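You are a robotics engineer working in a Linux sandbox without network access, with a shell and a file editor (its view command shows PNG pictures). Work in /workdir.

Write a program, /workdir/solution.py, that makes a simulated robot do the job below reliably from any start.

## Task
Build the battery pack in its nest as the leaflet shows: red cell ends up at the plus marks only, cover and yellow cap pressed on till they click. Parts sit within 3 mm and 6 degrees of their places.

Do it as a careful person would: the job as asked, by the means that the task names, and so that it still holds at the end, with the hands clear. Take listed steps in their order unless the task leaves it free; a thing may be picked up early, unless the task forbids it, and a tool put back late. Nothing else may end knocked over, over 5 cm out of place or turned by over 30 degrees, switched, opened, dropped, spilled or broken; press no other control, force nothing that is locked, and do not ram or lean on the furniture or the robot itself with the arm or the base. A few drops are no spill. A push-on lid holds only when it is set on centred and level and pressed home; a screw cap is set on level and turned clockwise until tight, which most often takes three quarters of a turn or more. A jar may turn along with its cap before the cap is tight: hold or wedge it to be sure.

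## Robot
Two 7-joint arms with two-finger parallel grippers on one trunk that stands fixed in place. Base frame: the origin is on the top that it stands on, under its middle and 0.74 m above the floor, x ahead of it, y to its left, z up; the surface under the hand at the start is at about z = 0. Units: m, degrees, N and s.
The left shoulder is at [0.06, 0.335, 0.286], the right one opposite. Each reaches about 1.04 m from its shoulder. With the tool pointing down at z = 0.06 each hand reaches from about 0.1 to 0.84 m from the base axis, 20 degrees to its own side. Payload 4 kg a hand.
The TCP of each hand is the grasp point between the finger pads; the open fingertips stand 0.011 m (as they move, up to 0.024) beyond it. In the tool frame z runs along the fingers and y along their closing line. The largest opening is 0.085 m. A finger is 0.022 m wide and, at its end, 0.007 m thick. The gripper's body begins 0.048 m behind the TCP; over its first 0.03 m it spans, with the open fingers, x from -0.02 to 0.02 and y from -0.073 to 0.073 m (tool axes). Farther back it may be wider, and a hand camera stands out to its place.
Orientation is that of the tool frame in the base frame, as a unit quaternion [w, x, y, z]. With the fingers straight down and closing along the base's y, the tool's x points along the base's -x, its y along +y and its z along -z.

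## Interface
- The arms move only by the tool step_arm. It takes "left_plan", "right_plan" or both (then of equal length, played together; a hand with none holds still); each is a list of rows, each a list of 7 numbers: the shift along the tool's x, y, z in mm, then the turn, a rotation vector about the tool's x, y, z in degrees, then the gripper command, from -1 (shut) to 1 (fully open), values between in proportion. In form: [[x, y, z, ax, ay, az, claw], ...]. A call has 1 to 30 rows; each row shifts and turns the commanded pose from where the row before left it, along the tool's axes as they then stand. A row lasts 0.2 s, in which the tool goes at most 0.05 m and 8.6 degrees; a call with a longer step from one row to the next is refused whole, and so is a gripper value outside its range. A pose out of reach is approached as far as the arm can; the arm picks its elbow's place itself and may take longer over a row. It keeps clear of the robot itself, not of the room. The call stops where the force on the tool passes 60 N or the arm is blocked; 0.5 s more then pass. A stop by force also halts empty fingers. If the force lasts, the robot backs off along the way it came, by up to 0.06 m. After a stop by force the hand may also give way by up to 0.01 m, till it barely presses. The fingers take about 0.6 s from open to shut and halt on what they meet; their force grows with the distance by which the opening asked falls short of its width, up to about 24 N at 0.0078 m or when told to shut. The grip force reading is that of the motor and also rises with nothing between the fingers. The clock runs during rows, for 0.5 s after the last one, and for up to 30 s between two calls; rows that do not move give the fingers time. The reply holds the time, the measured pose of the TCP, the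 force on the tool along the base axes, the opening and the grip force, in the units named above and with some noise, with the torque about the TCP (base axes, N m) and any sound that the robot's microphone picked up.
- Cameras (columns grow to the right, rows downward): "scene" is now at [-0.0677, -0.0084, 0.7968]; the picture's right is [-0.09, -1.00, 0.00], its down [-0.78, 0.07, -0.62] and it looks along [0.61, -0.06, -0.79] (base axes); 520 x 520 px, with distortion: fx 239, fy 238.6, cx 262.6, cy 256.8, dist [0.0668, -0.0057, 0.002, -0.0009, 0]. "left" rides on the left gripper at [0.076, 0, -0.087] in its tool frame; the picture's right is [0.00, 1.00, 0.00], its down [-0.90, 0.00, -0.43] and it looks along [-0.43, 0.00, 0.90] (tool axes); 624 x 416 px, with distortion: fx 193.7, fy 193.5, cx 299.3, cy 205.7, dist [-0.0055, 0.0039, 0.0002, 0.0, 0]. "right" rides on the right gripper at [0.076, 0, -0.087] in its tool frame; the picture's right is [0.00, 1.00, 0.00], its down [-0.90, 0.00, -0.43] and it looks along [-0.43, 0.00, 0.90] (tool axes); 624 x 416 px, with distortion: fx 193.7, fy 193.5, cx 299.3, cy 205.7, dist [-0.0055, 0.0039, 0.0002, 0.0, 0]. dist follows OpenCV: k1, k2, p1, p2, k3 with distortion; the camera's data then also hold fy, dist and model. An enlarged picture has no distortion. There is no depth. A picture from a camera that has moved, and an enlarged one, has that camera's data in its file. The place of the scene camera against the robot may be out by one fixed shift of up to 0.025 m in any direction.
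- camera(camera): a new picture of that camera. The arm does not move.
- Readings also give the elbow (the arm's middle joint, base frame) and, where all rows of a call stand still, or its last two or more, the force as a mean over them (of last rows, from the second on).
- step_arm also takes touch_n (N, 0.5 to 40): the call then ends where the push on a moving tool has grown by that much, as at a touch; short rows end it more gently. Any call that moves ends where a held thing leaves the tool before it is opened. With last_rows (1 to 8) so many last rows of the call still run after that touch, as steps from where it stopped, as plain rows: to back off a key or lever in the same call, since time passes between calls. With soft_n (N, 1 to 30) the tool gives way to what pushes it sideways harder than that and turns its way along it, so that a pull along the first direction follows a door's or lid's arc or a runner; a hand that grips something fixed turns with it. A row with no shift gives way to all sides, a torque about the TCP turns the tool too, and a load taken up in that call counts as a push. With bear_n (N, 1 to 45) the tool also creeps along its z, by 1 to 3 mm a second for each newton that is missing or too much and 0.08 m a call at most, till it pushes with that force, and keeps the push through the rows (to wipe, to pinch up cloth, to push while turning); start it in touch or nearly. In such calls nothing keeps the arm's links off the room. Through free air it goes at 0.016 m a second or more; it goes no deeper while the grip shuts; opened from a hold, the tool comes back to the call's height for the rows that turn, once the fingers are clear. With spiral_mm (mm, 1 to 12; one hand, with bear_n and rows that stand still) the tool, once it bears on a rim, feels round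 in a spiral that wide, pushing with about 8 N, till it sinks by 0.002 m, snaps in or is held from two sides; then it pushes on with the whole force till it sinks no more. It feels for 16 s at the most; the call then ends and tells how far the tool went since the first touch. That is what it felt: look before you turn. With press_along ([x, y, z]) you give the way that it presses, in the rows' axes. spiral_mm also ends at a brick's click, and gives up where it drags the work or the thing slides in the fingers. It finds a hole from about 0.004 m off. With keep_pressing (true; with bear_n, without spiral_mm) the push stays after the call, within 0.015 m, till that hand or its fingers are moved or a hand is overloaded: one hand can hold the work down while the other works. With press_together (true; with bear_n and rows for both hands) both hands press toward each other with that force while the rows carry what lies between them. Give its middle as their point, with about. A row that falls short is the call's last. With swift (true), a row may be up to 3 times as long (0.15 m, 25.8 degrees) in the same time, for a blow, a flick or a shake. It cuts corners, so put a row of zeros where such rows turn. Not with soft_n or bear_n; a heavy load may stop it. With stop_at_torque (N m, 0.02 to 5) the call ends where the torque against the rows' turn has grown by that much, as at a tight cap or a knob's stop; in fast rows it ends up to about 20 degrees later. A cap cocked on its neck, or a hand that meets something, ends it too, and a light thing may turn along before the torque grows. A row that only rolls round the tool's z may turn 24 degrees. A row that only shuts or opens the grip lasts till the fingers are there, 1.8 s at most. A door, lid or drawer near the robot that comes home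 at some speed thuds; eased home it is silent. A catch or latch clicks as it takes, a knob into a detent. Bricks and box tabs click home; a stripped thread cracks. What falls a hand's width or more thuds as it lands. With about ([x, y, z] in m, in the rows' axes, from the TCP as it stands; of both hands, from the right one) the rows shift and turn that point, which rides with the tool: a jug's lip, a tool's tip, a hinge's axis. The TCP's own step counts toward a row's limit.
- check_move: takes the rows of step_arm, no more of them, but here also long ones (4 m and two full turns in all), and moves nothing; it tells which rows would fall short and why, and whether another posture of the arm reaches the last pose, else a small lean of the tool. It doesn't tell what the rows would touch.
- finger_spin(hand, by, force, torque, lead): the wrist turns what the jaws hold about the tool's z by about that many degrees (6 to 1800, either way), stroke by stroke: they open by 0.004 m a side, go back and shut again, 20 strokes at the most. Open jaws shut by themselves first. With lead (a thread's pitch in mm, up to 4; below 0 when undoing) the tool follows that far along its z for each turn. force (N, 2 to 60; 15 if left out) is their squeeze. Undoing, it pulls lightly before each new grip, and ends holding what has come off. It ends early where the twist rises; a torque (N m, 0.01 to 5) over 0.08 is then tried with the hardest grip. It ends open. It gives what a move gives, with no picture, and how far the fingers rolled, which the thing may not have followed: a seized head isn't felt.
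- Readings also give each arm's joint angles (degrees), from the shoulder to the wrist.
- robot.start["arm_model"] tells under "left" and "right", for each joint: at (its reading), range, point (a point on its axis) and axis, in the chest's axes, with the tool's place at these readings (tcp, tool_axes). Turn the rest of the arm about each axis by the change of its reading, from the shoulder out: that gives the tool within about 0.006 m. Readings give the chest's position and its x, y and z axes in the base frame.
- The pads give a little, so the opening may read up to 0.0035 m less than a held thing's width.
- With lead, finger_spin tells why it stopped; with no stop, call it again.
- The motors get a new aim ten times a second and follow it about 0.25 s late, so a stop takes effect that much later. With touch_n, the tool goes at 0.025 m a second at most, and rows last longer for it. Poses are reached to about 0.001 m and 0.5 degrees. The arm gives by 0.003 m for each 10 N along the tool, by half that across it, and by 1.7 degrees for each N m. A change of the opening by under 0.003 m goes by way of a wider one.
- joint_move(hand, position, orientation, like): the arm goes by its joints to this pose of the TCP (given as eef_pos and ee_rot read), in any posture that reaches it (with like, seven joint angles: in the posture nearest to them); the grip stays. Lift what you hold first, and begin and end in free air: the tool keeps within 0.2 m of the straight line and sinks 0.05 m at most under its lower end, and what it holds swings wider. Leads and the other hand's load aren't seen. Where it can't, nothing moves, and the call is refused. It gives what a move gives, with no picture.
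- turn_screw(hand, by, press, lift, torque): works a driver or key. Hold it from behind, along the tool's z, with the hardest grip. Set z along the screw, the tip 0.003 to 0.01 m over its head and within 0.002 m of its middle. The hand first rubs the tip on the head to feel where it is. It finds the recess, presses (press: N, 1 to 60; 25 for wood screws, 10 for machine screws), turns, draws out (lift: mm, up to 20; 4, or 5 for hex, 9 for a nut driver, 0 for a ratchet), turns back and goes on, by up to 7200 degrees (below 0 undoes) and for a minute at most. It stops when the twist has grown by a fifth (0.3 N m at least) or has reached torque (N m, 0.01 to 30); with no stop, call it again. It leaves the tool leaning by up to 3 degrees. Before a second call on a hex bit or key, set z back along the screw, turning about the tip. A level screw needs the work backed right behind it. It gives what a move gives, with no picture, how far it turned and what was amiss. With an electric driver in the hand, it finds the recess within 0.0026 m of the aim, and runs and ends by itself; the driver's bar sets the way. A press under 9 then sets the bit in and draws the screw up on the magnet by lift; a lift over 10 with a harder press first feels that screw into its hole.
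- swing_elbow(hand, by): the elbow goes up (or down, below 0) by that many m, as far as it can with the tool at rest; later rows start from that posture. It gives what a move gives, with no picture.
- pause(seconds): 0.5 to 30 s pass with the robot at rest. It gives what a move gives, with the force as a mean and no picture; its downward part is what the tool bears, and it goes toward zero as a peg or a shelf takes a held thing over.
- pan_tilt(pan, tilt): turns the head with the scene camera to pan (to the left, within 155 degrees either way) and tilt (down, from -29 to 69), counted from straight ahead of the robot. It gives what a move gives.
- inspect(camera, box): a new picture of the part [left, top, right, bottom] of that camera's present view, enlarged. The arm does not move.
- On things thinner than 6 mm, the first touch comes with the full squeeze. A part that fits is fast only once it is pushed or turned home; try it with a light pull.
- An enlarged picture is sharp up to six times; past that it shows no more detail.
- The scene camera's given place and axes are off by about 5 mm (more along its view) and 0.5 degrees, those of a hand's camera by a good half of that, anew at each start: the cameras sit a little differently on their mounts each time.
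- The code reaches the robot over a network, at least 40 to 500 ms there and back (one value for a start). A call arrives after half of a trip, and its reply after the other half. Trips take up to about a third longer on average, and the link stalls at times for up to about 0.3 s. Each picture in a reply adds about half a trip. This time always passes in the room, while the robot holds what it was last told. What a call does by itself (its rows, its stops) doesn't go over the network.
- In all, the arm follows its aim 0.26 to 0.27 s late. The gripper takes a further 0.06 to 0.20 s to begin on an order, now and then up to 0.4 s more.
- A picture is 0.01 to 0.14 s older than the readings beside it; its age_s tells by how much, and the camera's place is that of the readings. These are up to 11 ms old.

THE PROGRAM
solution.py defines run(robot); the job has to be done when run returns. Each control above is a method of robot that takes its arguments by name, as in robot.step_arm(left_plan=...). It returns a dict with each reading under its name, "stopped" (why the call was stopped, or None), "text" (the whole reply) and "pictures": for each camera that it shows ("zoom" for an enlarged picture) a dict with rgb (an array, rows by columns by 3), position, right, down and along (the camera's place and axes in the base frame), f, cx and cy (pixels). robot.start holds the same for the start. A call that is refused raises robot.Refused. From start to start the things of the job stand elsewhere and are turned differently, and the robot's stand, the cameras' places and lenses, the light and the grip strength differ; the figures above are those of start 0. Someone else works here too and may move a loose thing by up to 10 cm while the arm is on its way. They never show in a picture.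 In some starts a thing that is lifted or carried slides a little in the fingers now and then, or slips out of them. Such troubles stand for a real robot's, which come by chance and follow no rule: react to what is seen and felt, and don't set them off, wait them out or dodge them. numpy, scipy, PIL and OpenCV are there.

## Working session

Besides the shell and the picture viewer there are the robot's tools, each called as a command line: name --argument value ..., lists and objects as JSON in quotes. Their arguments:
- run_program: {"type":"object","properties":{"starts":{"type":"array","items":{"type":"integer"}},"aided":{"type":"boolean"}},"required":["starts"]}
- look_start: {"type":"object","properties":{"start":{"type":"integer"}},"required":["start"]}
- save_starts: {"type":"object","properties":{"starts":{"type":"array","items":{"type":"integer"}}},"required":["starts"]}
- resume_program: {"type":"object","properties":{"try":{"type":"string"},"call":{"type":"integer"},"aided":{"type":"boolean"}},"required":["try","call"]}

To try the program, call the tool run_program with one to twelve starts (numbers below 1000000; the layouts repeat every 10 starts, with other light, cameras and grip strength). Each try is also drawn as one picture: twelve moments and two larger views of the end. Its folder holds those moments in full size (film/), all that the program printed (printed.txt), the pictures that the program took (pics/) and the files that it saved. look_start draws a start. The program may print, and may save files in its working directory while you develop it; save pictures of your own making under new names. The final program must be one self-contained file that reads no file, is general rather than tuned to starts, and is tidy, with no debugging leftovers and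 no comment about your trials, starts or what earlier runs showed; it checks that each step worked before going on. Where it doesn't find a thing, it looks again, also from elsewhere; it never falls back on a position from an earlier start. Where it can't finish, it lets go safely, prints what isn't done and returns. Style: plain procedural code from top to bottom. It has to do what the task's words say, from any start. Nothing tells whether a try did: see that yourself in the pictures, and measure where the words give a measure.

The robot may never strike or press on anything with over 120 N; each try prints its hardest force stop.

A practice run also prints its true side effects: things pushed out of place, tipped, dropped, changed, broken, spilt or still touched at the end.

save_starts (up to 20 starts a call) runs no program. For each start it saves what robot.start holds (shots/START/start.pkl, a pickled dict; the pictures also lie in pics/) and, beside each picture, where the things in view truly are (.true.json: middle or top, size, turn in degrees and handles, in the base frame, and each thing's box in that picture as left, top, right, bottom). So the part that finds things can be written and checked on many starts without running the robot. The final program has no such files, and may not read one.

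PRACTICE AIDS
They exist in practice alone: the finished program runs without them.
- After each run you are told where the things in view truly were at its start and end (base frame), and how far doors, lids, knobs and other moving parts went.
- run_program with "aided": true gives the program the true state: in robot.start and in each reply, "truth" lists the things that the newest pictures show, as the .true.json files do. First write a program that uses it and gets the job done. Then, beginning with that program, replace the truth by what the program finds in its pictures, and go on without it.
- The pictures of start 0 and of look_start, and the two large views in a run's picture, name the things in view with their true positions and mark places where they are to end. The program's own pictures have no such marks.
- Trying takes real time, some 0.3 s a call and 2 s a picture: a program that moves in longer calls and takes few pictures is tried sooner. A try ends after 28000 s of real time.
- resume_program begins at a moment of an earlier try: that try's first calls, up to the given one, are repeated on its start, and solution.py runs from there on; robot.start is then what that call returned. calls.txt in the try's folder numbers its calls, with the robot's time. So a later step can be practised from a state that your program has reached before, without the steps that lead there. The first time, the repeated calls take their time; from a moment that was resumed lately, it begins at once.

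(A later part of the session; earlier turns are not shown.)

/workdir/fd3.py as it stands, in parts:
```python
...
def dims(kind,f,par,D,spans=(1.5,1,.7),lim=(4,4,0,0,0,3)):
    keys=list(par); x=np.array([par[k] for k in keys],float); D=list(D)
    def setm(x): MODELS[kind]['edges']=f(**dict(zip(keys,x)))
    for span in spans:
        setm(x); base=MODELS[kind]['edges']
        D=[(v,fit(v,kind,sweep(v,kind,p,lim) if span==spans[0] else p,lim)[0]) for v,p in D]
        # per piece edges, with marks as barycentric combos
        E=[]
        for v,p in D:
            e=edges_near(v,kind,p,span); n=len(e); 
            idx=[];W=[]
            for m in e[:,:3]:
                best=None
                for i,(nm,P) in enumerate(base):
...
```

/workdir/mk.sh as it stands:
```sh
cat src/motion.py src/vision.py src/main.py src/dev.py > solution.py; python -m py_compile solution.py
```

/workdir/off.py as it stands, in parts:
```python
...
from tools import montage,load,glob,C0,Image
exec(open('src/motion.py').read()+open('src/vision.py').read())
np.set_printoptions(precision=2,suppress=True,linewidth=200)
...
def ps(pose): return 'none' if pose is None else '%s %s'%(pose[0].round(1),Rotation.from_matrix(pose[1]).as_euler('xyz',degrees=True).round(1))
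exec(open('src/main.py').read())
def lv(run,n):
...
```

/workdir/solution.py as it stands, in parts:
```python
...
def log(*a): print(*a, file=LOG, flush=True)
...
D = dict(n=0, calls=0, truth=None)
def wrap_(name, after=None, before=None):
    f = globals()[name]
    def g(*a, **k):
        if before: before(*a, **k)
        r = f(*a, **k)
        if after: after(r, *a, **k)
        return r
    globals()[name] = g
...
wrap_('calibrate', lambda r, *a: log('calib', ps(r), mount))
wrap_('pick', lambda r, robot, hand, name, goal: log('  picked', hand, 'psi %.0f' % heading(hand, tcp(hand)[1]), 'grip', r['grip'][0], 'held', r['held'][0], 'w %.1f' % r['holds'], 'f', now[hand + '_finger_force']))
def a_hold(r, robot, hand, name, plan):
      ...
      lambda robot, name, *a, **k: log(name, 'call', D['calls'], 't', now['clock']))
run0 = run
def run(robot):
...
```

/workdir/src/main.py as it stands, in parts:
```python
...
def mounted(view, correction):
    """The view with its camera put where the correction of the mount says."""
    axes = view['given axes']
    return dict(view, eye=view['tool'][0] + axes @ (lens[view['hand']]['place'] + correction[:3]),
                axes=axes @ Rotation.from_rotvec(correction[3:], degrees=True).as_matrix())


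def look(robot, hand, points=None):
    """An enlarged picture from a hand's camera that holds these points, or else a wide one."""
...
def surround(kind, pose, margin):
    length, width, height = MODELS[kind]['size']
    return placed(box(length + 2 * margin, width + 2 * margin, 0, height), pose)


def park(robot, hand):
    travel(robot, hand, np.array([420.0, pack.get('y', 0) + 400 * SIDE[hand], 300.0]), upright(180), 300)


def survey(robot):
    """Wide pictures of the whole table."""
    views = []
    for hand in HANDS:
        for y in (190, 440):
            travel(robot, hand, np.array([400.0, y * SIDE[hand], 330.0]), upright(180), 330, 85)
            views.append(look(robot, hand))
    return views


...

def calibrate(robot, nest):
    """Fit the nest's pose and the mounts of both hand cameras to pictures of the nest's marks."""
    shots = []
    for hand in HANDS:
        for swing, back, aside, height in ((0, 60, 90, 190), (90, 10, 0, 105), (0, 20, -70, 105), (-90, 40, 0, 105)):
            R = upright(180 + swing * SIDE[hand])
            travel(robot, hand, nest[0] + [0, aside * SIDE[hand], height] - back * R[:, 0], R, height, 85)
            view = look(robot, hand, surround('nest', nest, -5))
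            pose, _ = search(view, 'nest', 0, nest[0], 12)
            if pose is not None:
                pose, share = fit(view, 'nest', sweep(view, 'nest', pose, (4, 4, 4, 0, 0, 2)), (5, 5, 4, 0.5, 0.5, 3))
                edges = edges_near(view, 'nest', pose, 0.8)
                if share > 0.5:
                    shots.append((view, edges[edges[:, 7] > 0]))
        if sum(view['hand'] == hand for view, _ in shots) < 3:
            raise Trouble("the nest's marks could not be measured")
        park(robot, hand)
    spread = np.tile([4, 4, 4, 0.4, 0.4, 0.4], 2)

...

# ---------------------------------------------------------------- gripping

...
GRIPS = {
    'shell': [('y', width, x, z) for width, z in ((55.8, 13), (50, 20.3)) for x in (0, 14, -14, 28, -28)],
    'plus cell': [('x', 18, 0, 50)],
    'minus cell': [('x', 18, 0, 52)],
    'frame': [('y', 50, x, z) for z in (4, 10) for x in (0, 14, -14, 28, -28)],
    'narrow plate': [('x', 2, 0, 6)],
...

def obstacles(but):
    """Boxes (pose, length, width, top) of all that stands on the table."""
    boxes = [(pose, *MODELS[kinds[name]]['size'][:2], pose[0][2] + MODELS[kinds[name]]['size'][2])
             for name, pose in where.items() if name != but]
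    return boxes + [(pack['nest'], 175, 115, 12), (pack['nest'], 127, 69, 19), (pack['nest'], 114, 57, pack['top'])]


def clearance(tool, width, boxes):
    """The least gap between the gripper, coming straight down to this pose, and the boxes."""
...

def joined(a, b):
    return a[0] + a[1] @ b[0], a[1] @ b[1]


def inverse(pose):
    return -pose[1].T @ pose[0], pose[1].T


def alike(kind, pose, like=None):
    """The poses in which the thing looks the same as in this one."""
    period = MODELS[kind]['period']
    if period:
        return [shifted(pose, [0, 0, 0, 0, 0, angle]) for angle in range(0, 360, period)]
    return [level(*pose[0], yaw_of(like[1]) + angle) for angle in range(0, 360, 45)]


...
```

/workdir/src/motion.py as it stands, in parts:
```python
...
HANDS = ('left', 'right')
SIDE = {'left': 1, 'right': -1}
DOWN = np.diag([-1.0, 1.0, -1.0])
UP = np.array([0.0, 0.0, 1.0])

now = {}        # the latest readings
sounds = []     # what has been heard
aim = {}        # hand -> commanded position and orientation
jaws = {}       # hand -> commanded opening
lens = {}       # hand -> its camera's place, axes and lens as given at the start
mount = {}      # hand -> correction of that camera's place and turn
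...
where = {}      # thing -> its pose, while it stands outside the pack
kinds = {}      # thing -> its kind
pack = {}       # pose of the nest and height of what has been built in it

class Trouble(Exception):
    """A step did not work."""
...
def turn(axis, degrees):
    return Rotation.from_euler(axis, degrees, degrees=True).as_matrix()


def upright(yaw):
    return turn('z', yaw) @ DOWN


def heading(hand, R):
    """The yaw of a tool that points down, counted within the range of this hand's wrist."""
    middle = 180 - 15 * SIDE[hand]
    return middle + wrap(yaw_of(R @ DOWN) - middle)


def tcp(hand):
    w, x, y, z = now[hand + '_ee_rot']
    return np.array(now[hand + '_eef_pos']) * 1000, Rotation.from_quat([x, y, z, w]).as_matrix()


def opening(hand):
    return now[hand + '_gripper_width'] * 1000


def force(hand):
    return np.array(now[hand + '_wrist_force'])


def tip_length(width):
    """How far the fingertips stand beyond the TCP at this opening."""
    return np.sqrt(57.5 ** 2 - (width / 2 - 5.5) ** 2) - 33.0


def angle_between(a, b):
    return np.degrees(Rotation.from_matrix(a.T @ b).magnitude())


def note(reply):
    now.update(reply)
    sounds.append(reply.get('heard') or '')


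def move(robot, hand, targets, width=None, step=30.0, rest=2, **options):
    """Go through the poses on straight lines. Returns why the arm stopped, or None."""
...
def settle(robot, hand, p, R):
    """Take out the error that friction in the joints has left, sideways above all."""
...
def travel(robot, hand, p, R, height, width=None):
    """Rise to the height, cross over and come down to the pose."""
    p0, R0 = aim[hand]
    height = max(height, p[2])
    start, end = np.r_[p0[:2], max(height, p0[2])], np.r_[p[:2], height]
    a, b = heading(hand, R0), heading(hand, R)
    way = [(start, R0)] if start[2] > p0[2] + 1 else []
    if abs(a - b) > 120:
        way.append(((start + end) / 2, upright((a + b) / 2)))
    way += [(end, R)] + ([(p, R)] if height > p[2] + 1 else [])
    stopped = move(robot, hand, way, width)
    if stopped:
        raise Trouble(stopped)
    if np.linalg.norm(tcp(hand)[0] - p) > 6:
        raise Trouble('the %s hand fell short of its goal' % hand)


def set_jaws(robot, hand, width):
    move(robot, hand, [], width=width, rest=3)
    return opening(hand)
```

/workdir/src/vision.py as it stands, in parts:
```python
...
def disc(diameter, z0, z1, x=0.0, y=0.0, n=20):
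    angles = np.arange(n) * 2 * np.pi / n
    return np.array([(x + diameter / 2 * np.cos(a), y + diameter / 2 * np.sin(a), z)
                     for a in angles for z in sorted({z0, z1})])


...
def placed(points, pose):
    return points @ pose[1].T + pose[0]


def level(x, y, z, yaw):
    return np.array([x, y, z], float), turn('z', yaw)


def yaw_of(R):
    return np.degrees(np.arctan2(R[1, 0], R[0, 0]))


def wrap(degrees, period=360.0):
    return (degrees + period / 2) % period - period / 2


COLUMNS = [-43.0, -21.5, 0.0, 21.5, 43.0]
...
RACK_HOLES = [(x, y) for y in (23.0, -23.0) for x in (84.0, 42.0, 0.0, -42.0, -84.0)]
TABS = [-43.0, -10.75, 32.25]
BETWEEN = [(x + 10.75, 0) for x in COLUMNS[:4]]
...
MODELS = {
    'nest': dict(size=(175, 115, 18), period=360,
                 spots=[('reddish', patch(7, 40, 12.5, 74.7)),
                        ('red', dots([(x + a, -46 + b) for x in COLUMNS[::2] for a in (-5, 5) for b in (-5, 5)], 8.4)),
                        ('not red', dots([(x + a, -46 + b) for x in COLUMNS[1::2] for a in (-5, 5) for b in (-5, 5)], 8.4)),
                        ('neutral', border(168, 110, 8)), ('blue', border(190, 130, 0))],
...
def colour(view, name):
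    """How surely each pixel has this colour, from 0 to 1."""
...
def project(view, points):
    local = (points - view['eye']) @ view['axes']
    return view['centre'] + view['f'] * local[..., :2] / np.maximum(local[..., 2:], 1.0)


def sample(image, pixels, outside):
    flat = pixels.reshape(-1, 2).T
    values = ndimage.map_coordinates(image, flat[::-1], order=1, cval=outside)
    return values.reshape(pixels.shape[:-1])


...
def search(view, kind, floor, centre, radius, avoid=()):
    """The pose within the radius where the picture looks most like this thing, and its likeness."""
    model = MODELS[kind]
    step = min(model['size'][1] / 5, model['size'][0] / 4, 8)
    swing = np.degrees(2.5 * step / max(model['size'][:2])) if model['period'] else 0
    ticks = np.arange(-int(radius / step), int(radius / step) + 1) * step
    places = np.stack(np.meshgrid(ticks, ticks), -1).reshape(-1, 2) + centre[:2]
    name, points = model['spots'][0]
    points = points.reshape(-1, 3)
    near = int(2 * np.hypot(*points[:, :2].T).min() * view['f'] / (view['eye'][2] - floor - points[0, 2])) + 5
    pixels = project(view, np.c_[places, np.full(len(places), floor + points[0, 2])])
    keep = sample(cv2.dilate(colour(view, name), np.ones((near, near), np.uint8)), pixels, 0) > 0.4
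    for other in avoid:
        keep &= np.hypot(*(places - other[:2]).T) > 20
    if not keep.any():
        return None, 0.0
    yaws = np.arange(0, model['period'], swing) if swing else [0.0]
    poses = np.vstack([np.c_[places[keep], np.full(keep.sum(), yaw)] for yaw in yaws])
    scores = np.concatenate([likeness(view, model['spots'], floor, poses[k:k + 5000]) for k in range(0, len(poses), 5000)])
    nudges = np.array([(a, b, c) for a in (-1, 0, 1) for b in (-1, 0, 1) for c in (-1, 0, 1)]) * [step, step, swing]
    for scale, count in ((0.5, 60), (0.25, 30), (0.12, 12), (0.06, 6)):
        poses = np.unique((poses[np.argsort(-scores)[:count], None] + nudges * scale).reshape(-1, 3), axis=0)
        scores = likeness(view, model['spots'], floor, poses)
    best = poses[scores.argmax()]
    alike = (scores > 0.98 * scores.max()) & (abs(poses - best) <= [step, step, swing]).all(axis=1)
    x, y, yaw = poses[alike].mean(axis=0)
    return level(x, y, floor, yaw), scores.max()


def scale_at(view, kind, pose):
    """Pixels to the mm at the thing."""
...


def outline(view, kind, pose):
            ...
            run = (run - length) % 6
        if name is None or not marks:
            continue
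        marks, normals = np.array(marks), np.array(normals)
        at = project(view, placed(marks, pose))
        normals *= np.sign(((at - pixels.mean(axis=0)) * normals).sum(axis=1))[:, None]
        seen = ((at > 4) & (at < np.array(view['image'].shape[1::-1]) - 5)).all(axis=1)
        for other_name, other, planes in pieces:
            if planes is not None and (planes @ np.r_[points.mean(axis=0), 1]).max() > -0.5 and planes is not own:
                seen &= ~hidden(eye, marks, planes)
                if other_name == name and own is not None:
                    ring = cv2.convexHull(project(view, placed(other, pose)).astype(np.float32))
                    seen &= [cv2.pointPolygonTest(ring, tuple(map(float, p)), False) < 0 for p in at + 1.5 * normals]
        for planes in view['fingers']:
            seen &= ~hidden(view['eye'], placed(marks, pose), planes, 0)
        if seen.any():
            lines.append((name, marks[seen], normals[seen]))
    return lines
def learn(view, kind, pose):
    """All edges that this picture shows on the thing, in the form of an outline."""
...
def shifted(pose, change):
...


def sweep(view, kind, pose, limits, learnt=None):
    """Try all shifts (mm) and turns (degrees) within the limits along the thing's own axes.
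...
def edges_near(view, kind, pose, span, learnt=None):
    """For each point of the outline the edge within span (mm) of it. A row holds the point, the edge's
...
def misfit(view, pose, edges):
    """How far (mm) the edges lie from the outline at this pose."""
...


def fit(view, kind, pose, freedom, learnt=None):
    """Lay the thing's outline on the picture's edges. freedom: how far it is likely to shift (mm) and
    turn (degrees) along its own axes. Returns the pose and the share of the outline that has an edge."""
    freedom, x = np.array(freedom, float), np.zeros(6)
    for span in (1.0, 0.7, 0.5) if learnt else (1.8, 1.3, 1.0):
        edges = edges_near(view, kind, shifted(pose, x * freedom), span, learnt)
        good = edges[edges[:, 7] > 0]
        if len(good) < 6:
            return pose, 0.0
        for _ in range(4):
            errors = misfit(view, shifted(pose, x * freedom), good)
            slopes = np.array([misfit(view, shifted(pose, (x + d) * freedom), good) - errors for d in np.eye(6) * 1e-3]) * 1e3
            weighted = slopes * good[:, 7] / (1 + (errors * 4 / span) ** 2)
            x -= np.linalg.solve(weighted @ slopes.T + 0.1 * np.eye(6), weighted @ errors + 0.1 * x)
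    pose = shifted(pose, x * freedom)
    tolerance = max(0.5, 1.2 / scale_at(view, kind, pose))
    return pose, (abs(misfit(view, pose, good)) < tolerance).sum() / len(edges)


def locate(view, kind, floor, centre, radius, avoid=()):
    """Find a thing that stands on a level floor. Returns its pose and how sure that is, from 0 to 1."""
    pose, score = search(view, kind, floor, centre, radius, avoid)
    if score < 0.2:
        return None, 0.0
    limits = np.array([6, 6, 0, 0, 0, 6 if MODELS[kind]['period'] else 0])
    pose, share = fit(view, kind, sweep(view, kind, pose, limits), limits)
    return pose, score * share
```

View /workdir/tmp/m.png

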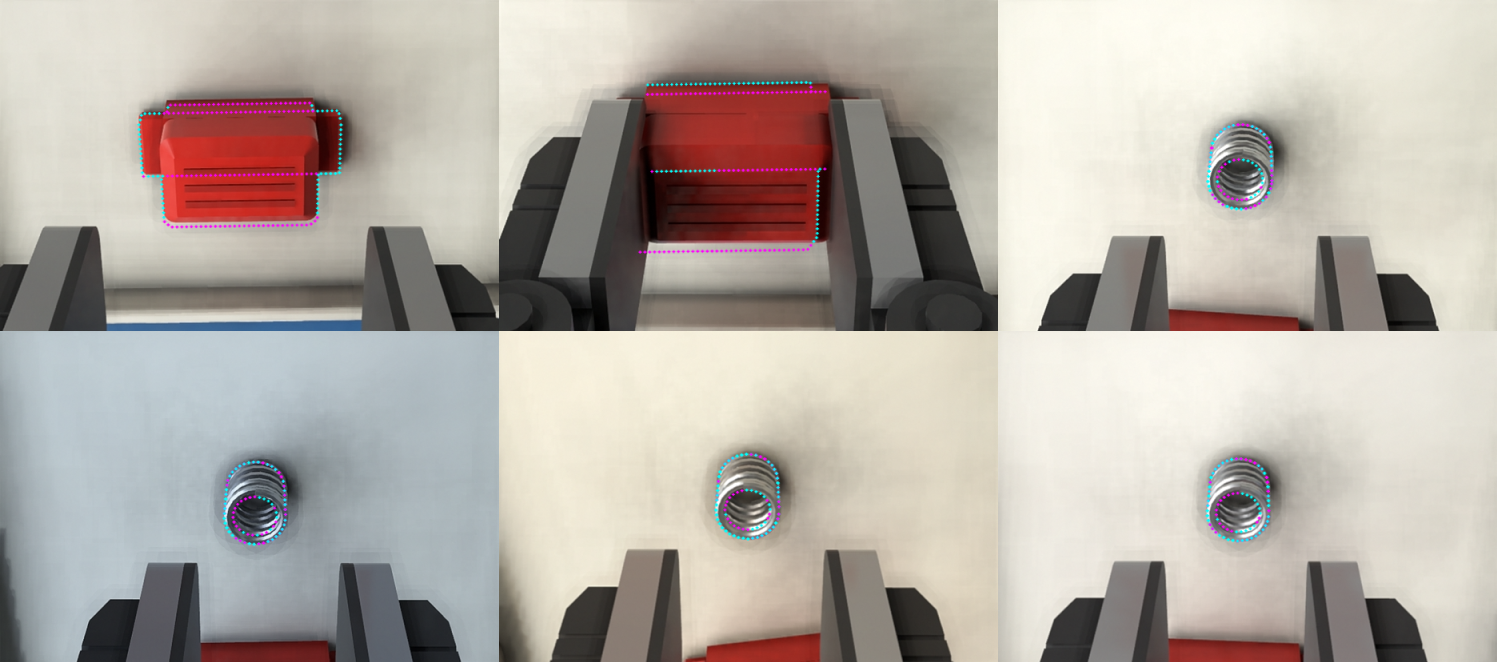

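```bash
cd /workdir && cp -r src tmp/src_018 && python - <<'E'
s=open('src/vision.py').read()
s=s.replace("""            if planes is not None and (planes @ np.r_[points.mean(axis=0), 1]).max() > -0.5 and planes is not own:
""","""            if planes is not None and planes is not own and (own is not None or (planes @ np.r_[points[0], 1]).max() > -0.5):
""".replace("points[0], 1","points.mean(axis=0), 1"))
a=s.index("def fit("); b=s.index("def locate(")
s=s[:a]+'''def fit(views, kind, pose, freedom, learnt=None):
    """Lay the thing's outline on the edges in the pictures. freedom: how far it is likely to shift (mm) and
    turn (degrees) along its own axes. Returns the pose and the share of the outline that has an edge."""
    freedom, x = np.array(freedom, float), np.zeros(6)

    def errors_at(x):
        return np.concatenate([misfit(view, shifted(pose, x * freedom), rows) for view, rows in zip(views, edges)])

    for span in (1.0, 0.7, 0.5) if learnt else (1.8, 1.3, 1.0):
        edges = [edges_near(view, kind, shifted(pose, x * freedom), span, learnt) for view in views]
        weights = np.vstack(edges)[:, 7]
        if np.count_nonzero(weights) < 6:
            return pose, 0.0
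        for _ in range(4):
            errors = errors_at(x)
            slopes = np.array([errors_at(x + d) - errors for d in np.eye(6) * 1e-3]) * 1e3
            weighted = slopes * weights / (1 + (errors * 4 / span) ** 2)
            x -= np.linalg.solve(weighted @ slopes.T + 0.1 * np.eye(6), weighted @ errors + 0.1 * x)
    tolerance = max(0.5, 1.2 / scale_at(views[0], kind, pose))
    return shifted(pose, x * freedom), np.mean((abs(errors_at(x)) < tolerance) & (weights > 0))


'''+s[b:]
s=s.replace("pose, share = fit(view, kind, sweep(","pose, share = fit([view], kind, sweep(")
s=s.replace("keep &= np.hypot(*(places - other[:2]).T) > 20","keep &= np.hypot(*(places - other[:2]).T) > 0.7 * min(model['size'][:2])")
s=s.replace('''def yaw_of(R):''','''def joined(a, b):
    return a[0] + a[1] @ b[0], a[1] @ b[1]


def inverse(pose):
    return -pose[1].T @ pose[0], pose[1].T


def tilt_of(R):
    return np.degrees(np.arccos(np.clip(R[2, 2], -1, 1)))


def yaw_of(R):''')
open('src/vision.py','w').write(s)

s=open('src/motion.py').read()
a=s.index("def heading("); b=s.index("def tcp(")
s=s[:a]+'''def wrist_of(hand, tool):
    """The wrist as seen from the shoulder."""
    return tool[0] - HAND_LENGTH * tool[1][:, 2] - SHOULDER * [1, SIDE[hand], 1]


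def heading(hand, tool):
    """The tool's yaw, counted within the range of the wrist, and how far that is from the middle of the range."""
    x, y, _ = wrist_of(hand, tool)
    middle = 180 + np.degrees(np.arctan2(y, x))
    twist = wrap(np.degrees(np.arctan2(-tool[1][0, 1], tool[1][1, 1])) - middle)
    return middle + twist, twist


def strain(hand, tool):
    """A cost that grows steeply where a pose nears the limits of the elbow or the wrist."""
    wrist = wrist_of(hand, tool)
    span = np.linalg.norm(wrist)
    along = wrist / span
    across = UP - along * along[2]
    ahead = (UPPER_ARM ** 2 - FOREARM ** 2 + span ** 2) / (2 * span)
    forearm = wrist - ahead * along - np.sqrt(max(UPPER_ARM ** 2 - ahead ** 2, 0)) * across / np.linalg.norm(across)
    bend = np.degrees(np.arccos(forearm @ tool[1][:, 2] / np.linalg.norm(forearm)))
    twist = abs(heading(hand, tool)[1])
    return twist / 100 + 3 * max(0, 256 - span, span - 712) + 6 * (max(0, bend - 110) + max(0, twist - 155))


'''+s[b:]
s=s.replace("UP = np.array([0.0, 0.0, 1.0])\n","""UP = np.array([0.0, 0.0, 1.0])
SHOULDER = np.array([60.0, 335.0, 286.0])
UPPER_ARM, FOREARM, HAND_LENGTH = 421.0, 314.5, 309.5
""")
s=s.replace("""    a, b = heading(hand, R0), heading(hand, R)
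    way = [(start, R0)] if start[2] > p0[2] + 1 else []
    if abs(a - b) > 120:
        way.append(((start + end) / 2, upright((a + b) / 2)))
""","""    swing = heading(hand, (p, R))[0] - heading(hand, (p0, R0))[0]
    way = [(start, R0)] if start[2] > p0[2] + 1 else []
    if abs(swing) > 120:
        way.append(((start + end) / 2, turn('z', swing / 2) @ R0))
""")
s=s.replace("""kinds = {}      # thing -> its kind
""","""built = {}      # thing -> its pose in the pack
kinds = {}      # thing -> its kind
""")
s=s.replace('''def set_jaws(''','''def rise(robot, hand, by):
    p, R = aim[hand]
    return move(robot, hand, [(p + max(by, 0) * UP, R)], step=10)


def set_jaws(''')
open('src/motion.py','w').write(s)

s=open('src/main.py').read()
head=s[:s.index("def park(")]
calib=s[s.index("def calibrate("):s.index("# ---------------------------------------------------------------- gripping")]
calib=calib.replace("fit(view, 'nest'","fit([view], 'nest'").replace("""    for hand in HANDS:
        for swing""","""    for hand in HANDS:
        make_room(robot, hand, nest[0][1])
        for swing""").replace("        park(robot, hand)\n","")
grips=s[s.index("# ---------------------------------------------------------------- gripping"):s.index("def joined(")]
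new=head+'''def make_room(robot, hand, y):
    """Take the other hand well away from the nest and from the place where this one will work."""
    other = HANDS[hand == 'left']
    aside = max(SIDE[other] * pack['y'] + 400, SIDE[other] * y + 320)
    if SIDE[other] * aim[other][0][1] < aside - 30 or aim[other][0][2] < 280:
        travel(robot, other, np.array([400.0, SIDE[other] * aside, 300.0]), upright(180), 300)


def nearer_hand(y):
    return 'left' if y > pack['y'] else 'right'


def look_from(robot, hand, place, points=None):
    make_room(robot, hand, place[1])
    travel(robot, hand, np.array(place, float), upright(180), place[2], 85)
    return look(robot, hand, points)


def survey(robot):
    """Wide pictures of the whole table."""
    return [look_from(robot, hand, [400, y * SIDE[hand], 330]) for hand in HANDS for y in (190, 440)]


def others_like(name):
    """The places of the other things that could be taken for this one."""
    family = kinds[name].split()[-1]
    return [pose[0] for other, pose in {**where, **built}.items() if other != name and kinds[other].endswith(family)]


def best_in(views, name, floors):
    finds = [locate(view, kinds[name], floor, np.array([420, view['eye'][1]]), 300, others_like(name))
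             for view in views for floor in floors]
    return max(finds, key=lambda find: find[1])


def measure(robot, kind, pose):
    """Take a thing's whole pose, with its height and tilt, from two sides. Returns it and how well it fits."""
    hand, (x, y, z) = nearer_hand(pose[0][1]), pose[0]
    height = max(z + MODELS[kind]['size'][2] + 60, sky() + 30)
    views = [look_from(robot, hand, [max(x - 30, 335), y + aside, height], surround(kind, pose, 20)) for aside in (-60, 60)]
    spin = 6 if MODELS[kind]['period'] else 0
    ray = (views[0]['eye'] + views[1]['eye']) / 2 - pose[0]
    starts = [sweep(views[0], kind, (pose[0] + lift * ray / ray[2], pose[1]), (8, 8, 0, 0, 0, spin)) for lift in (0, -4, 4, 8, 12)]
    pose, share = max((fit(views, kind, start, (5, 5, 5, 5, 5, spin)) for start in starts), key=lambda result: result[1])
    pose, share = fit(views, kind, pose, (5, 5, 5, 5, 5, spin))
    if tilt_of(pose[1]) < 3:
        floor = min((0, TRAY_FLOOR, pose[0][2]), key=lambda floor: abs(floor - pose[0][2]) or 2.5)
        pose, share = fit(views, kind, level(*pose[0][:2], floor, yaw_of(pose[1])), (5, 5, 0, 0, 0, spin))
    return pose, share


def find_again(robot, name, floors):
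    """Look for a thing that is not where it was: first around that place, then over the whole table."""
    x, y, z = where[name][0]
    floors = sorted({0, TRAY_FLOOR, round(z), *floors})
    for whole_table in (False, True):
        views = survey(robot) if whole_table else [look_from(robot, nearer_hand(y), [max(x - 70, 330), y, 230])]
        pose, sure = best_in(views, name, floors)
        if sure > 0.2:
            pose, share = measure(robot, kinds[name], pose)
            if share > 0.4 and all(np.linalg.norm(pose[0] - other) > 10 for other in others_like(name)):
                where[name] = pose
                return
    raise Trouble('the %s is not to be found' % name)


'''+calib+grips+'''def alike(kind, pose, like):
    """The poses in which the thing looks the same as in this one; those of a round thing line up with like."""
    period = MODELS[kind]['period']
    first = 0 if period else yaw_of(like[1]) - yaw_of(pose[1])
    return [shifted(pose, [0, 0, 0, 0, 0, first + angle]) for angle in range(0, 360, period or 45)]


def ways_to_hold(kind):
    """Each way as its cost, the tool's pose in the thing's axes and the thing's width there."""
    for rank, (axis, width, x, z) in enumerate(GRIPS[kind]):
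        for yaw in (0, 180) if axis == 'y' else (90, 270):
            for lean in (0, 15, -15, 30, -30):
                R = upright(yaw) @ turn('y', lean)
                tips = np.array([x, 0, z + 11 * abs(R[2, 0])]) + (11 * R[:, 2] * [1, 1, 0] if width > 20 else 0)
                yield rank + 0.5 * abs(lean), (tips - tip_length(width) * R[:, 2], R), width


def plan_grip(name, goal, failed):
    """The best way to take the thing so that it can be set at the goal, unlike the ways that have failed."""
    kind, boxes, options = kinds[name], obstacles(name), []
    ends = [goal] if kind == 'spring' else alike(kind, goal, goal)[::1 if MODELS[kind]['period'] else 4]
    for hand in HANDS:
        for cost, grip, width in ways_to_hold(kind):
            end = min(ends, key=lambda end: strain(hand, joined(end, grip)))
            cost += strain(hand, joined(end, grip)) + 18 * (hand != nearer_hand(where[name][0][1]))
            for pose in alike(kind, where[name], goal):
                tool = joined(pose, grip)
                again = sum(old['hand'] == hand and angle_between(old['tool'][1], tool[1]) < 10
                            and np.linalg.norm(old['tool'][0] - tool[0]) < 5 for old in failed)
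                options += [(cost + strain(hand, tool) + 10 - play + 20 * again,
                             dict(hand=hand, pose=pose, grip=grip, tool=tool, end=end, width=width, open=width + play))
                            for play in (10, 6)]
    best, least = None, np.inf
    for cost, plan in sorted(options, key=lambda option: option[0]):
        if cost < least:
            cost += 30 * max(0, 3 - clearance(plan['tool'], plan['open'], boxes))
            best, least = (plan, cost) if cost < least else (best, least)
    return best


def sky():
    """The height that clears all on the table."""
    return max(top for *_, top in obstacles(None)) + 14


def below_tcp(R, width):
    """How far the lowest corner of the fingertips lies under the TCP."""
    return -tip_length(width) * R[2, 2] + 11 * abs(R[2, 0]) + (width / 2 + 7) * abs(R[2, 1])


def approach(robot, name, goal, failed, plan):
    """Bring a hand over the thing and measure it from there. Fills in the plan for taking it."""
    kind, close = kinds[name], False
    for _ in range(8):
        plan.update(plan_grip(name, goal, failed))
        hand, pose, (p, R) = plan['hand'], plan['pose'], plan['tool']
        tips = below_tcp(R, plan['open'])
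        low = surround(kind, pose, 0)[:, 2].max() + 22 + tips
        hover = np.r_[p[:2], low]
        if not close and clearance((hover, R), plan['open'], obstacles(name)) < 25:
            hover[2] = max(low, sky() + tips)
        make_room(robot, hand, p[1])
        travel(robot, hand, hover, R, hover[2] if close else sky() + tips + 10, plan['open'])
        view = look(robot, hand, surround(kind, pose, 14))
        if tilt_of(pose[1]) < 1:
            found, sure = locate(view, kind, pose[0][2], pose[0], 28, others_like(name))
        else:
            found, sure = fit([view], kind, pose, (2, 2, 0.5, 1, 1, 2))
        if sure < 0.3:
            close = False
            find_again(robot, name, [])
            continue
        where[name] = found = min(alike(kind, found, pose), key=lambda other: angle_between(other[1], pose[1]))
        shift, spin = np.linalg.norm(found[0] - pose[0]), angle_between(found[1], pose[1])
        if shift < 6 and spin < 6 and hover[2] < low + 18:
            plan.update(pose=found, tool=joined(found, plan['grip']))
            return
        close = shift < 6 and spin < 6
    raise Trouble('the %s does not stay in view' % name)


def grasp(robot, name, plan):
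    """Close the fingers on the thing and note in the plan how it sits in them."""
    hand, kind, (p, R) = plan['hand'], kinds[name], plan['tool']
    above = np.r_[p[:2], aim[hand][0][2] - 17]
    if move(robot, hand, [(above, R)], touch_n=6) or move(robot, hand, [(p, R)], step=4, touch_n=4):
        raise Trouble('the fingers met something beside the %s' % name)
    seen, meant = joined(inverse(tcp(hand)), plan['pose']), inverse(plan['grip'])
    width = set_jaws(robot, hand, 0)
    if not plan['width'] - min(2.5, plan['width'] / 2) < width < plan['width'] + 2:
        raise Trouble('the fingers did not close on the %s' % name)
    plan.update(held=(np.array([seen[0][0], meant[0][1], seen[0][2]]), meant[1]), holds=width, learnt=None)
    if not kind.endswith(('cell', 'plate')):
        pose = joined(tcp(hand), plan['held'])
        plan['learnt'] = learn(look(robot, hand, surround(kind, pose, 10)), kind, pose)


def holding(plan):
    return 'holds' in plan and abs(opening(plan['hand']) - plan['holds']) < min(2.5, plan['holds'] / 2)


def check_hold(robot, name, plan):
    """See how the thing sits in the fingers now, and correct the plan if it has slid. Returns whether it has."""
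    if not holding(plan):
        raise Trouble('the %s has left the fingers' % name)
    kind, tool, learnt = kinds[name], tcp(plan['hand']), plan['learnt']
    pose = joined(tool, plan['held'])
    view = look(robot, plan['hand'], surround(kind, pose, 10))
    across = abs(plan['held'][1][1]).round()
    freedom = np.r_[3 - 2.7 * across, 0.3 + 3 * across]
    found, share = fit([view], kind, pose, freedom, learnt)
    for limits in ((3 * (1 - across[0]), 3 * (1 - across[1]), 14, 0, 0, 0), np.r_[10 * (1 - across), 14 * across]):
        other, better = fit([view], kind, sweep(view, kind, pose, limits, learnt), freedom, learnt)
        if better > share + 0.05:
            found, share = other, better
    corners = surround(kind, pose, 0)
    slid = np.linalg.norm(placed(corners, joined(found, inverse(pose))) - corners, axis=1).max() > 1.3
    plan['last'] = joined(inverse(tool), found), share, plan['held']
    if slid and share > 0.4:
        plan['held'] = joined(inverse(tool), found)
    return slid


# ---------------------------------------------------------------- setting in

NUDGES = [(0, 0), (0, 0), (1, 0), (-1, 0), (0, 1), (0, -1), (1, 1), (-1, -1), (1, -1), (-1, 1), (2, 0), (-2, 0), (0, 2), (0, -2)]


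def insert(robot, name, plan, end, rim, push, fingers_above=0):
    """Carry the held thing over the end pose and lower it till it is there, or as low as the fingers may go.
    rim is the height at which its foot can first meet something."""
    hand, nudges = plan['hand'], list(NUDGES)

    def tool_at(height, nudge=(0, 0)):
        return joined((np.r_[end[0][:2] + nudge, height], end[1]), inverse(plan['held']))

    def foot():
        return joined(tcp(hand), plan['held'])[0][2]

    if rise(robot, hand, 24) or not holding(plan):
        raise Trouble('the %s could not be lifted' % name)
    travel(robot, hand, *tool_at(rim + 14), tool_at(sky() + 6)[0][2])
    for _ in range(len(NUDGES) + 4):
        if check_hold(robot, name, plan):
            nudges = list(NUDGES)
        if not nudges:
            break
        nudge = 1.1 * np.array(nudges.pop(0))
        p, R = tool_at(rim + 1.5, nudge)
        if not (move(robot, hand, [(p + 3 * UP, R), (p, R)], step=4, touch_n=push) or settle(robot, hand, p, R)):
            bias = (aim[hand][0] - p) * [0.5, 0.5, 0]
            lowest = fingers_above + below_tcp(R, plan['holds']) - tool_at(0)[0][2]
            p, R = tool_at(max(lowest, end[0][2] - 2.5), nudge)
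            move(robot, hand, [(p + bias, R)], step=3, touch_n=push)
            if holding(plan) and foot() < max(lowest, end[0][2]) + 1.6:
                return
        if not holding(plan):
            raise Trouble('the %s has left the fingers' % name)
        rise(robot, hand, max(rim + 10 - foot(), 5))
    raise Trouble('the %s does not go in' % name)


def clicked():
    heard = [word for word in ' '.join(sounds).replace(',', ' ').split() if word in ('snap', 'pop')]
    return heard[-1:] == ['snap']


def press(robot, hand, limit):
    """Push on in small steps until something clicks, or with this force at the most."""
    p, R = aim[hand]
    for depth in np.arange(1.2, 18, 1.2):
        if clicked() or force(hand)[2] > limit or move(robot, hand, [(p - depth * UP, R)], rest=3):
            break
    move(robot, hand, [(tcp(hand)[0], R)])


def let_go(robot, plan, height):
    """Open the fingers a little and take them straight up."""
    hand = plan['hand']
    plan.pop('holds', None)
    set_jaws(robot, hand, max(plan['width'] + 6, min(opening(hand) + 6, 85)))
    rise(robot, hand, height + below_tcp(aim[hand][1], opening(hand)) - aim[hand][0][2])


def press_home(robot, hand, spot):
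    """Press on this spot with the tips of the shut fingers till it clicks."""
    R = upright(heading(hand, aim[hand])[0])
    travel(robot, hand, spot + (tip_length(0) + 18) * UP, R, 0, 0)
    move(robot, hand, [(spot + (tip_length(0) - 2) * UP, R)], step=2, touch_n=3)
    press(robot, hand, 27)
    rise(robot, hand, 30)
    set_jaws(robot, hand, 60)


def is_at(kind, pose, goal):
    """Whether the pose lies well within what the task allows."""
    spin = wrap(yaw_of(pose[1]) - yaw_of(goal[1]), MODELS[kind]['period']) if MODELS[kind]['period'] else 0
    return np.linalg.norm(pose[0] - goal[0]) < 2.6 and abs(spin) < 4 and tilt_of(pose[1]) < 4


def check_place(robot, hand, name, goal):
    """See that the thing sits at its goal. If it does not, note where it is."""
    kind = kinds[name]
    pose, share = fit([look(robot, hand, surround(kind, goal, 10))], kind, goal, (3, 3, 0, 0, 0, 3))
    pack['after'] = pose, share
    if share < GOOD_FIT.get(kind, 0.6) or not is_at(kind, pose, goal):
        pose, share = measure(robot, kind, goal)
        if share < 0.6 * GOOD_FIT.get(kind, 0.6) or not is_at(kind, pose, goal):
            where[name] = pose
            raise Trouble('the %s does not sit right' % name)


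def put_back(robot, name, plan):
    """Set the thing down where it came from if it is still held, and take the hand up."""
    origin = plan['pose']
    try:
        if holding(plan):
            rim = RACK_TOP if kinds[name].endswith('cell') else origin[0][2] + 6
            insert(robot, name, plan, origin, max(rim, origin[0][2] + 6), 4)
    except Trouble:
        if holding(plan):
            p, R = aim[plan['hand']]
            move(robot, plan['hand'], [(np.r_[p[:2], below_tcp(R, plan['holds']) + 2], R)], step=4, touch_n=4)
    let_go(robot, plan, sky() + 10)


def fit_in(robot, name, x, y, seat, rim, push, fingers_above=0):
    """Take the thing and set it in the pack with its foot at (x, y, seat) in the nest's axes."""
    kind, failed = kinds[name], []
    goal = joined(pack['nest'], level(x, y, seat, 0))
    top = seat + MODELS[kind]['size'][2]
    for _ in range(6):
        plan = {}
        try:
            approach(robot, name, goal, failed, plan)
            grasp(robot, name, plan)
            del sounds[:]
            insert(robot, name, plan, plan['end'], rim, push, fingers_above)
            where[name] = goal
            if kind in PRESS_AT:
                press(robot, plan['hand'], 14)
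            let_go(robot, plan, max(pack['top'], top) + 26)
            if kind in PRESS_AT and not clicked():
                press_home(robot, plan['hand'], placed(np.array(PRESS_AT[kind]), goal))
                if not clicked():
                    raise Trouble('the %s does not click' % name)
            check_place(robot, plan['hand'], name, plan['end'])
            built[name], pack['top'] = where.pop(name), max(pack['top'], top)
            return
        except Trouble as trouble:
            print('%s: %s' % (name, trouble))
            if 'holds' not in plan:
                failed.append(plan)
            put_back(robot, name, plan)
    raise Trouble('the %s could not be set in' % name)


# ---------------------------------------------------------------- the job

def nearest(kind):
    names = [name for name in where if kinds[name] == kind]
    if not names:
        raise Trouble('no %s is left' % kind)
    return min(names, key=lambda name: np.linalg.norm(where[name][0] - pack['nest'][0]))


def take_stock(robot):
    """Find the nest and all parts."""
    views = survey(robot)
    kinds['nest'] = 'nest'
    nest, sure = best_in(views, 'nest', [0])
    if sure < 0.3:
        raise Trouble('the nest is not to be found')
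    pack.update(y=nest[0][1], top=19)
    pack['nest'] = calibrate(robot, nest)
    views = [mounted(view, mount[view['hand']]) for view in views]
    for name in ('rack', 'cover', 'shell', 'frame', 'cap', 'board', 'wide plate', 'other wide plate', 'narrow plate', 'button'):
        kinds[name] = name.replace('other ', '')
        pose, sure = best_in(views, name, [TRAY_FLOOR if name.endswith(('plate', 'button')) else 0])
        if sure < 0.12:
            raise Trouble('the %s is not to be found' % name)
        where[name] = pose
    row = where['button'][0] - where['narrow plate'][0]
    where['spring'], kinds['spring'] = level(*(where['button'][0] - 41 * row / np.linalg.norm(row)), 0), 'spring'
    view = min(views, key=lambda view: abs(view['eye'][1] - where['rack'][0][1]))
    for k, (x, y) in enumerate(RACK_HOLES):
        name, pose = 'cell %d' % (k + 1), joined(where['rack'], level(x, y, 6, 0))
        redness = sample(colour(view, 'reddish'), project(view, placed(disc(11, 65, 65), pose)), 0).mean()
        where[name], kinds[name] = pose, 'plus cell' if redness > 0.4 else 'minus cell'


def build(robot):
    take_stock(robot)
    fit_in(robot, 'shell', 0, 0, 8, 19, 8)
    for x in COLUMNS[::2]:
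        for y in (12.5, -12.5):
            fit_in(robot, nearest('plus cell'), x, y, 11, 32.5, 6)
    for x in COLUMNS[1::2]:
        for y in (12.5, -12.5):
            fit_in(robot, nearest('minus cell'), x, y, 11, 32.5, 6, fingers_above=78)
    fit_in(robot, 'frame', 0, 0, 66, 77, 6)
    fit_in(robot, 'narrow plate', TABS[0], 0, 77.2, 82.5, 4)
    fit_in(robot, nearest('wide plate'), TABS[1], 0, 77.2, 82.5, 4)
    fit_in(robot, nearest('wide plate'), TABS[2], 0, 77.2, 82.5, 4)
    fit_in(robot, 'board', 0, 0, 81.6, 94, 4)
    fit_in(robot, 'spring', 43, 0, 83, 92, 3)
    fit_in(robot, 'button', 43, 0, 87, 96, 3)
    fit_in(robot, 'cover', 0, 0, 28.5, 106, 4)
    fit_in(robot, 'cap', -26, 0, 99, 106, 4)


def run(robot):
    note(robot.start)
    pack['y'] = 0.0
    for hand in HANDS:
        picture, (p, R) = robot.start['pictures'][hand], tcp(hand)
        axes = np.array([picture[k] for k in ('right', 'down', 'along')]).T
        lens[hand] = dict(place=(np.array(picture['position']) * 1000 - p) @ axes, axes=R.T @ axes, f=picture['f'],
                          centre=np.array([picture['cx'], picture['cy']]), size=np.array(picture['rgb'].shape[1::-1]))
        mount[hand], jaws[hand] = np.zeros(6), 85
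    for hand in HANDS:
        note(robot.joint_move(hand=hand, position=[0.42, 0.24 * SIDE[hand], 0.33], orientation=[0, 1, 0, 0],
                              like=[20, 25, 0, 85, 0, 70, -20]))
        aim[hand] = tcp(hand)
    try:
        build(robot)
    except Trouble as trouble:
        print('Not finished:', trouble)
    for hand in HANDS:
        make_room(robot, hand, pack['y'])
'''
new=new.replace('''def obstacles(but):''','''PRESS_AT = {'cover': (10, 0, 70), 'cap': (0, 0, 12.3)}      # where a part that clicks is pressed
GOOD_FIT = {'shell': 0.45, 'frame': 0.4, 'spring': 0.35, 'cover': 0.45}


def obstacles(but):''')
open('src/main.py','w').write(new)
s=open('src/vision.py').read()
s=s.replace("TABS = [","RACK_TOP, TRAY_FLOOR = 25.0, 4.0\nTABS = [")
open('src/vision.py','w').write(s)

s=open('src/dev.py').read()
a=s.index("wrap_('pick'"); b=s.index("run0 = run")
s=s[:a]+'''wrap_('grasp', lambda r, robot, name, p: log('  picked', p['hand'], 'psi %.0f' % heading(p['hand'], tcp(p['hand']))[0], 'grip', p['grip'][0], 'held', p['held'][0], 'w %.1f' % p['holds'], 'f', now[p['hand'] + '_finger_force'], 'lean %.0f' % (180 - tilt_of(p['grip'][1]))))
def a_hold(r, robot, name, plan):
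    h, share, old = plan['last']; hand = plan['hand']
    t = ''
    if D['truth']:
        c = joined(joined(tcp(hand), h), (UP * MODELS[kinds[name]]['size'][2] / 2, np.eye(3)))[0]
        T = D['truth']['things'] if isinstance(D['truth'], dict) else D['truth']
        if T:
            q = min(T, key=lambda q: np.linalg.norm(np.array(q['centre']) * 1000 - c)); t = 'truth-est %s tilt %s' % (np.array(q['centre']) * 1000 - c, q.get('tilt'))
    log('  hold v%d' % D['n'], h[0] - old[0], Rotation.from_matrix(h[1] @ old[1].T).as_rotvec(degrees=True), '%.2f' % share, 'SLID' if r else '', t)
wrap_('check_hold', a_hold)
wrap_('insert', lambda r, robot, name, plan, end, *a: log('  inserted', ps(joined(inverse(end), joined(tcp(plan['hand']), plan['held'])))))
wrap_('check_place', lambda r, robot, hand, name, goal: log('  after v%d' % D['n'], ps(joined(inverse(goal), pack['after'][0])), '%.2f' % pack['after'][1]))
wrap_('measure', lambda r, robot, kind, pose: log('  RETRY measure v%d' % D['n'], kind, ps(pose), '->', ps(r[0]), '%.2f' % r[1], pack.get('after', [0, 0])[1]))
wrap_('put_back', None, lambda robot, name, plan: log('  RETRY', traceback.format_exc().strip().split('\\n')[-1], 'call', D['calls']))
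wrap_('press_home', None, lambda *a: log('  RETRY press_home'))
wrap_('fit_in', None, lambda robot, name, *a, **k: log(name, 'call', D['calls'], 't', now['clock']))
'''+s[b:]
open('src/dev.py','w').write(s)
E
sed -i 's/fit(v,kind,/fit([v],kind,/' fd3.py; sh mk.sh; python -m pyflakes solution.py 2>&1 | head
cat > tmp/a.py <<'E'
exec(open('off.py').read())
pack.update(nest=level(425,-50,0,90),y=-50,top=76)
for name,kind,pose,goal in [('frame','frame',level(252,-367,0,93),(0,0,66)),('shell','shell',level(238,-342,0,101),(0,0,8)),('shell','shell',level(200,-300,0,20),(0,0,8)),('frame','frame',level(327,-415,0,122),(0,0,66)),('c','plus cell',level(462,-216,6,0),(43,12.5,11)),('spring','spring',level(559,242,4,0),(43,0,83)),('cover','cover',level(250,300,0,99),(0,0,28)),('board','board',level(404,148,0,65),(0,0,81))]:
    where.clear(); where[name]=pose; kinds[name]=kind; t=time.time()
    p=plan_grip(name,joined(pack['nest'],level(*goal,0)),[]); h=p['hand']
    print(name,h,p['grip'][0],'lean %.0f'%(180-tilt_of(p['grip'][1])),np.round(heading(h,p['tool'])),np.round(heading(h,joined(p['end'],p['grip']))),'%.1f'%strain(h,p['tool']),'%.2fs'%(time.time()-t))
E
python tmp/a.py
```

```text
python3.13: No module named pyflakes
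frame right [-5.05  0.   27.77] lean 30 [ 93. -43.] [  90. -109.] 0.4 0.03s
shell right [-4.48  0.   35.78] lean 30 [101. -41.] [270.  39.] 0.4 0.05s
shell right [30.32 -0.   35.12] lean 15 [200.   3.] [270.  43.] 0.0 0.05s
frame right [ 0.    0.   25.09] lean 0 [122. -41.] [  90. -128.] 0.4 0.03s
c right [ 0.    0.   74.39] lean 0 [180. -16.] [180. -43.] 0.2 0.01s
spring left [ 4.  0. 28.] lean 0 [180.  11.] [ 90. -47.] 0.1 0.01s
cover left [-17.31   0.    64.08] lean 15 [ 99. -48.] [ 90. -37.] 2.0 0.02s
board left [-26.     0.    30.53] lean 0 [ 65. -83.] [ 90. -42.] 0.8 0.01s
```

```bash
cd /workdir && python - <<'E'
s=open('src/main.py').read()
s=s.replace("""    set_jaws(robot, hand, max(plan['width'] + 6, min(opening(hand) + 6, 85)))
""","""    if jaws[hand] == 0:
        set_jaws(robot, hand, min(max(plan['width'], opening(hand)) + 6, 85))
""")
open('src/main.py','w').write(s)
E
sh mk.sh
```

```text
(no output)
```

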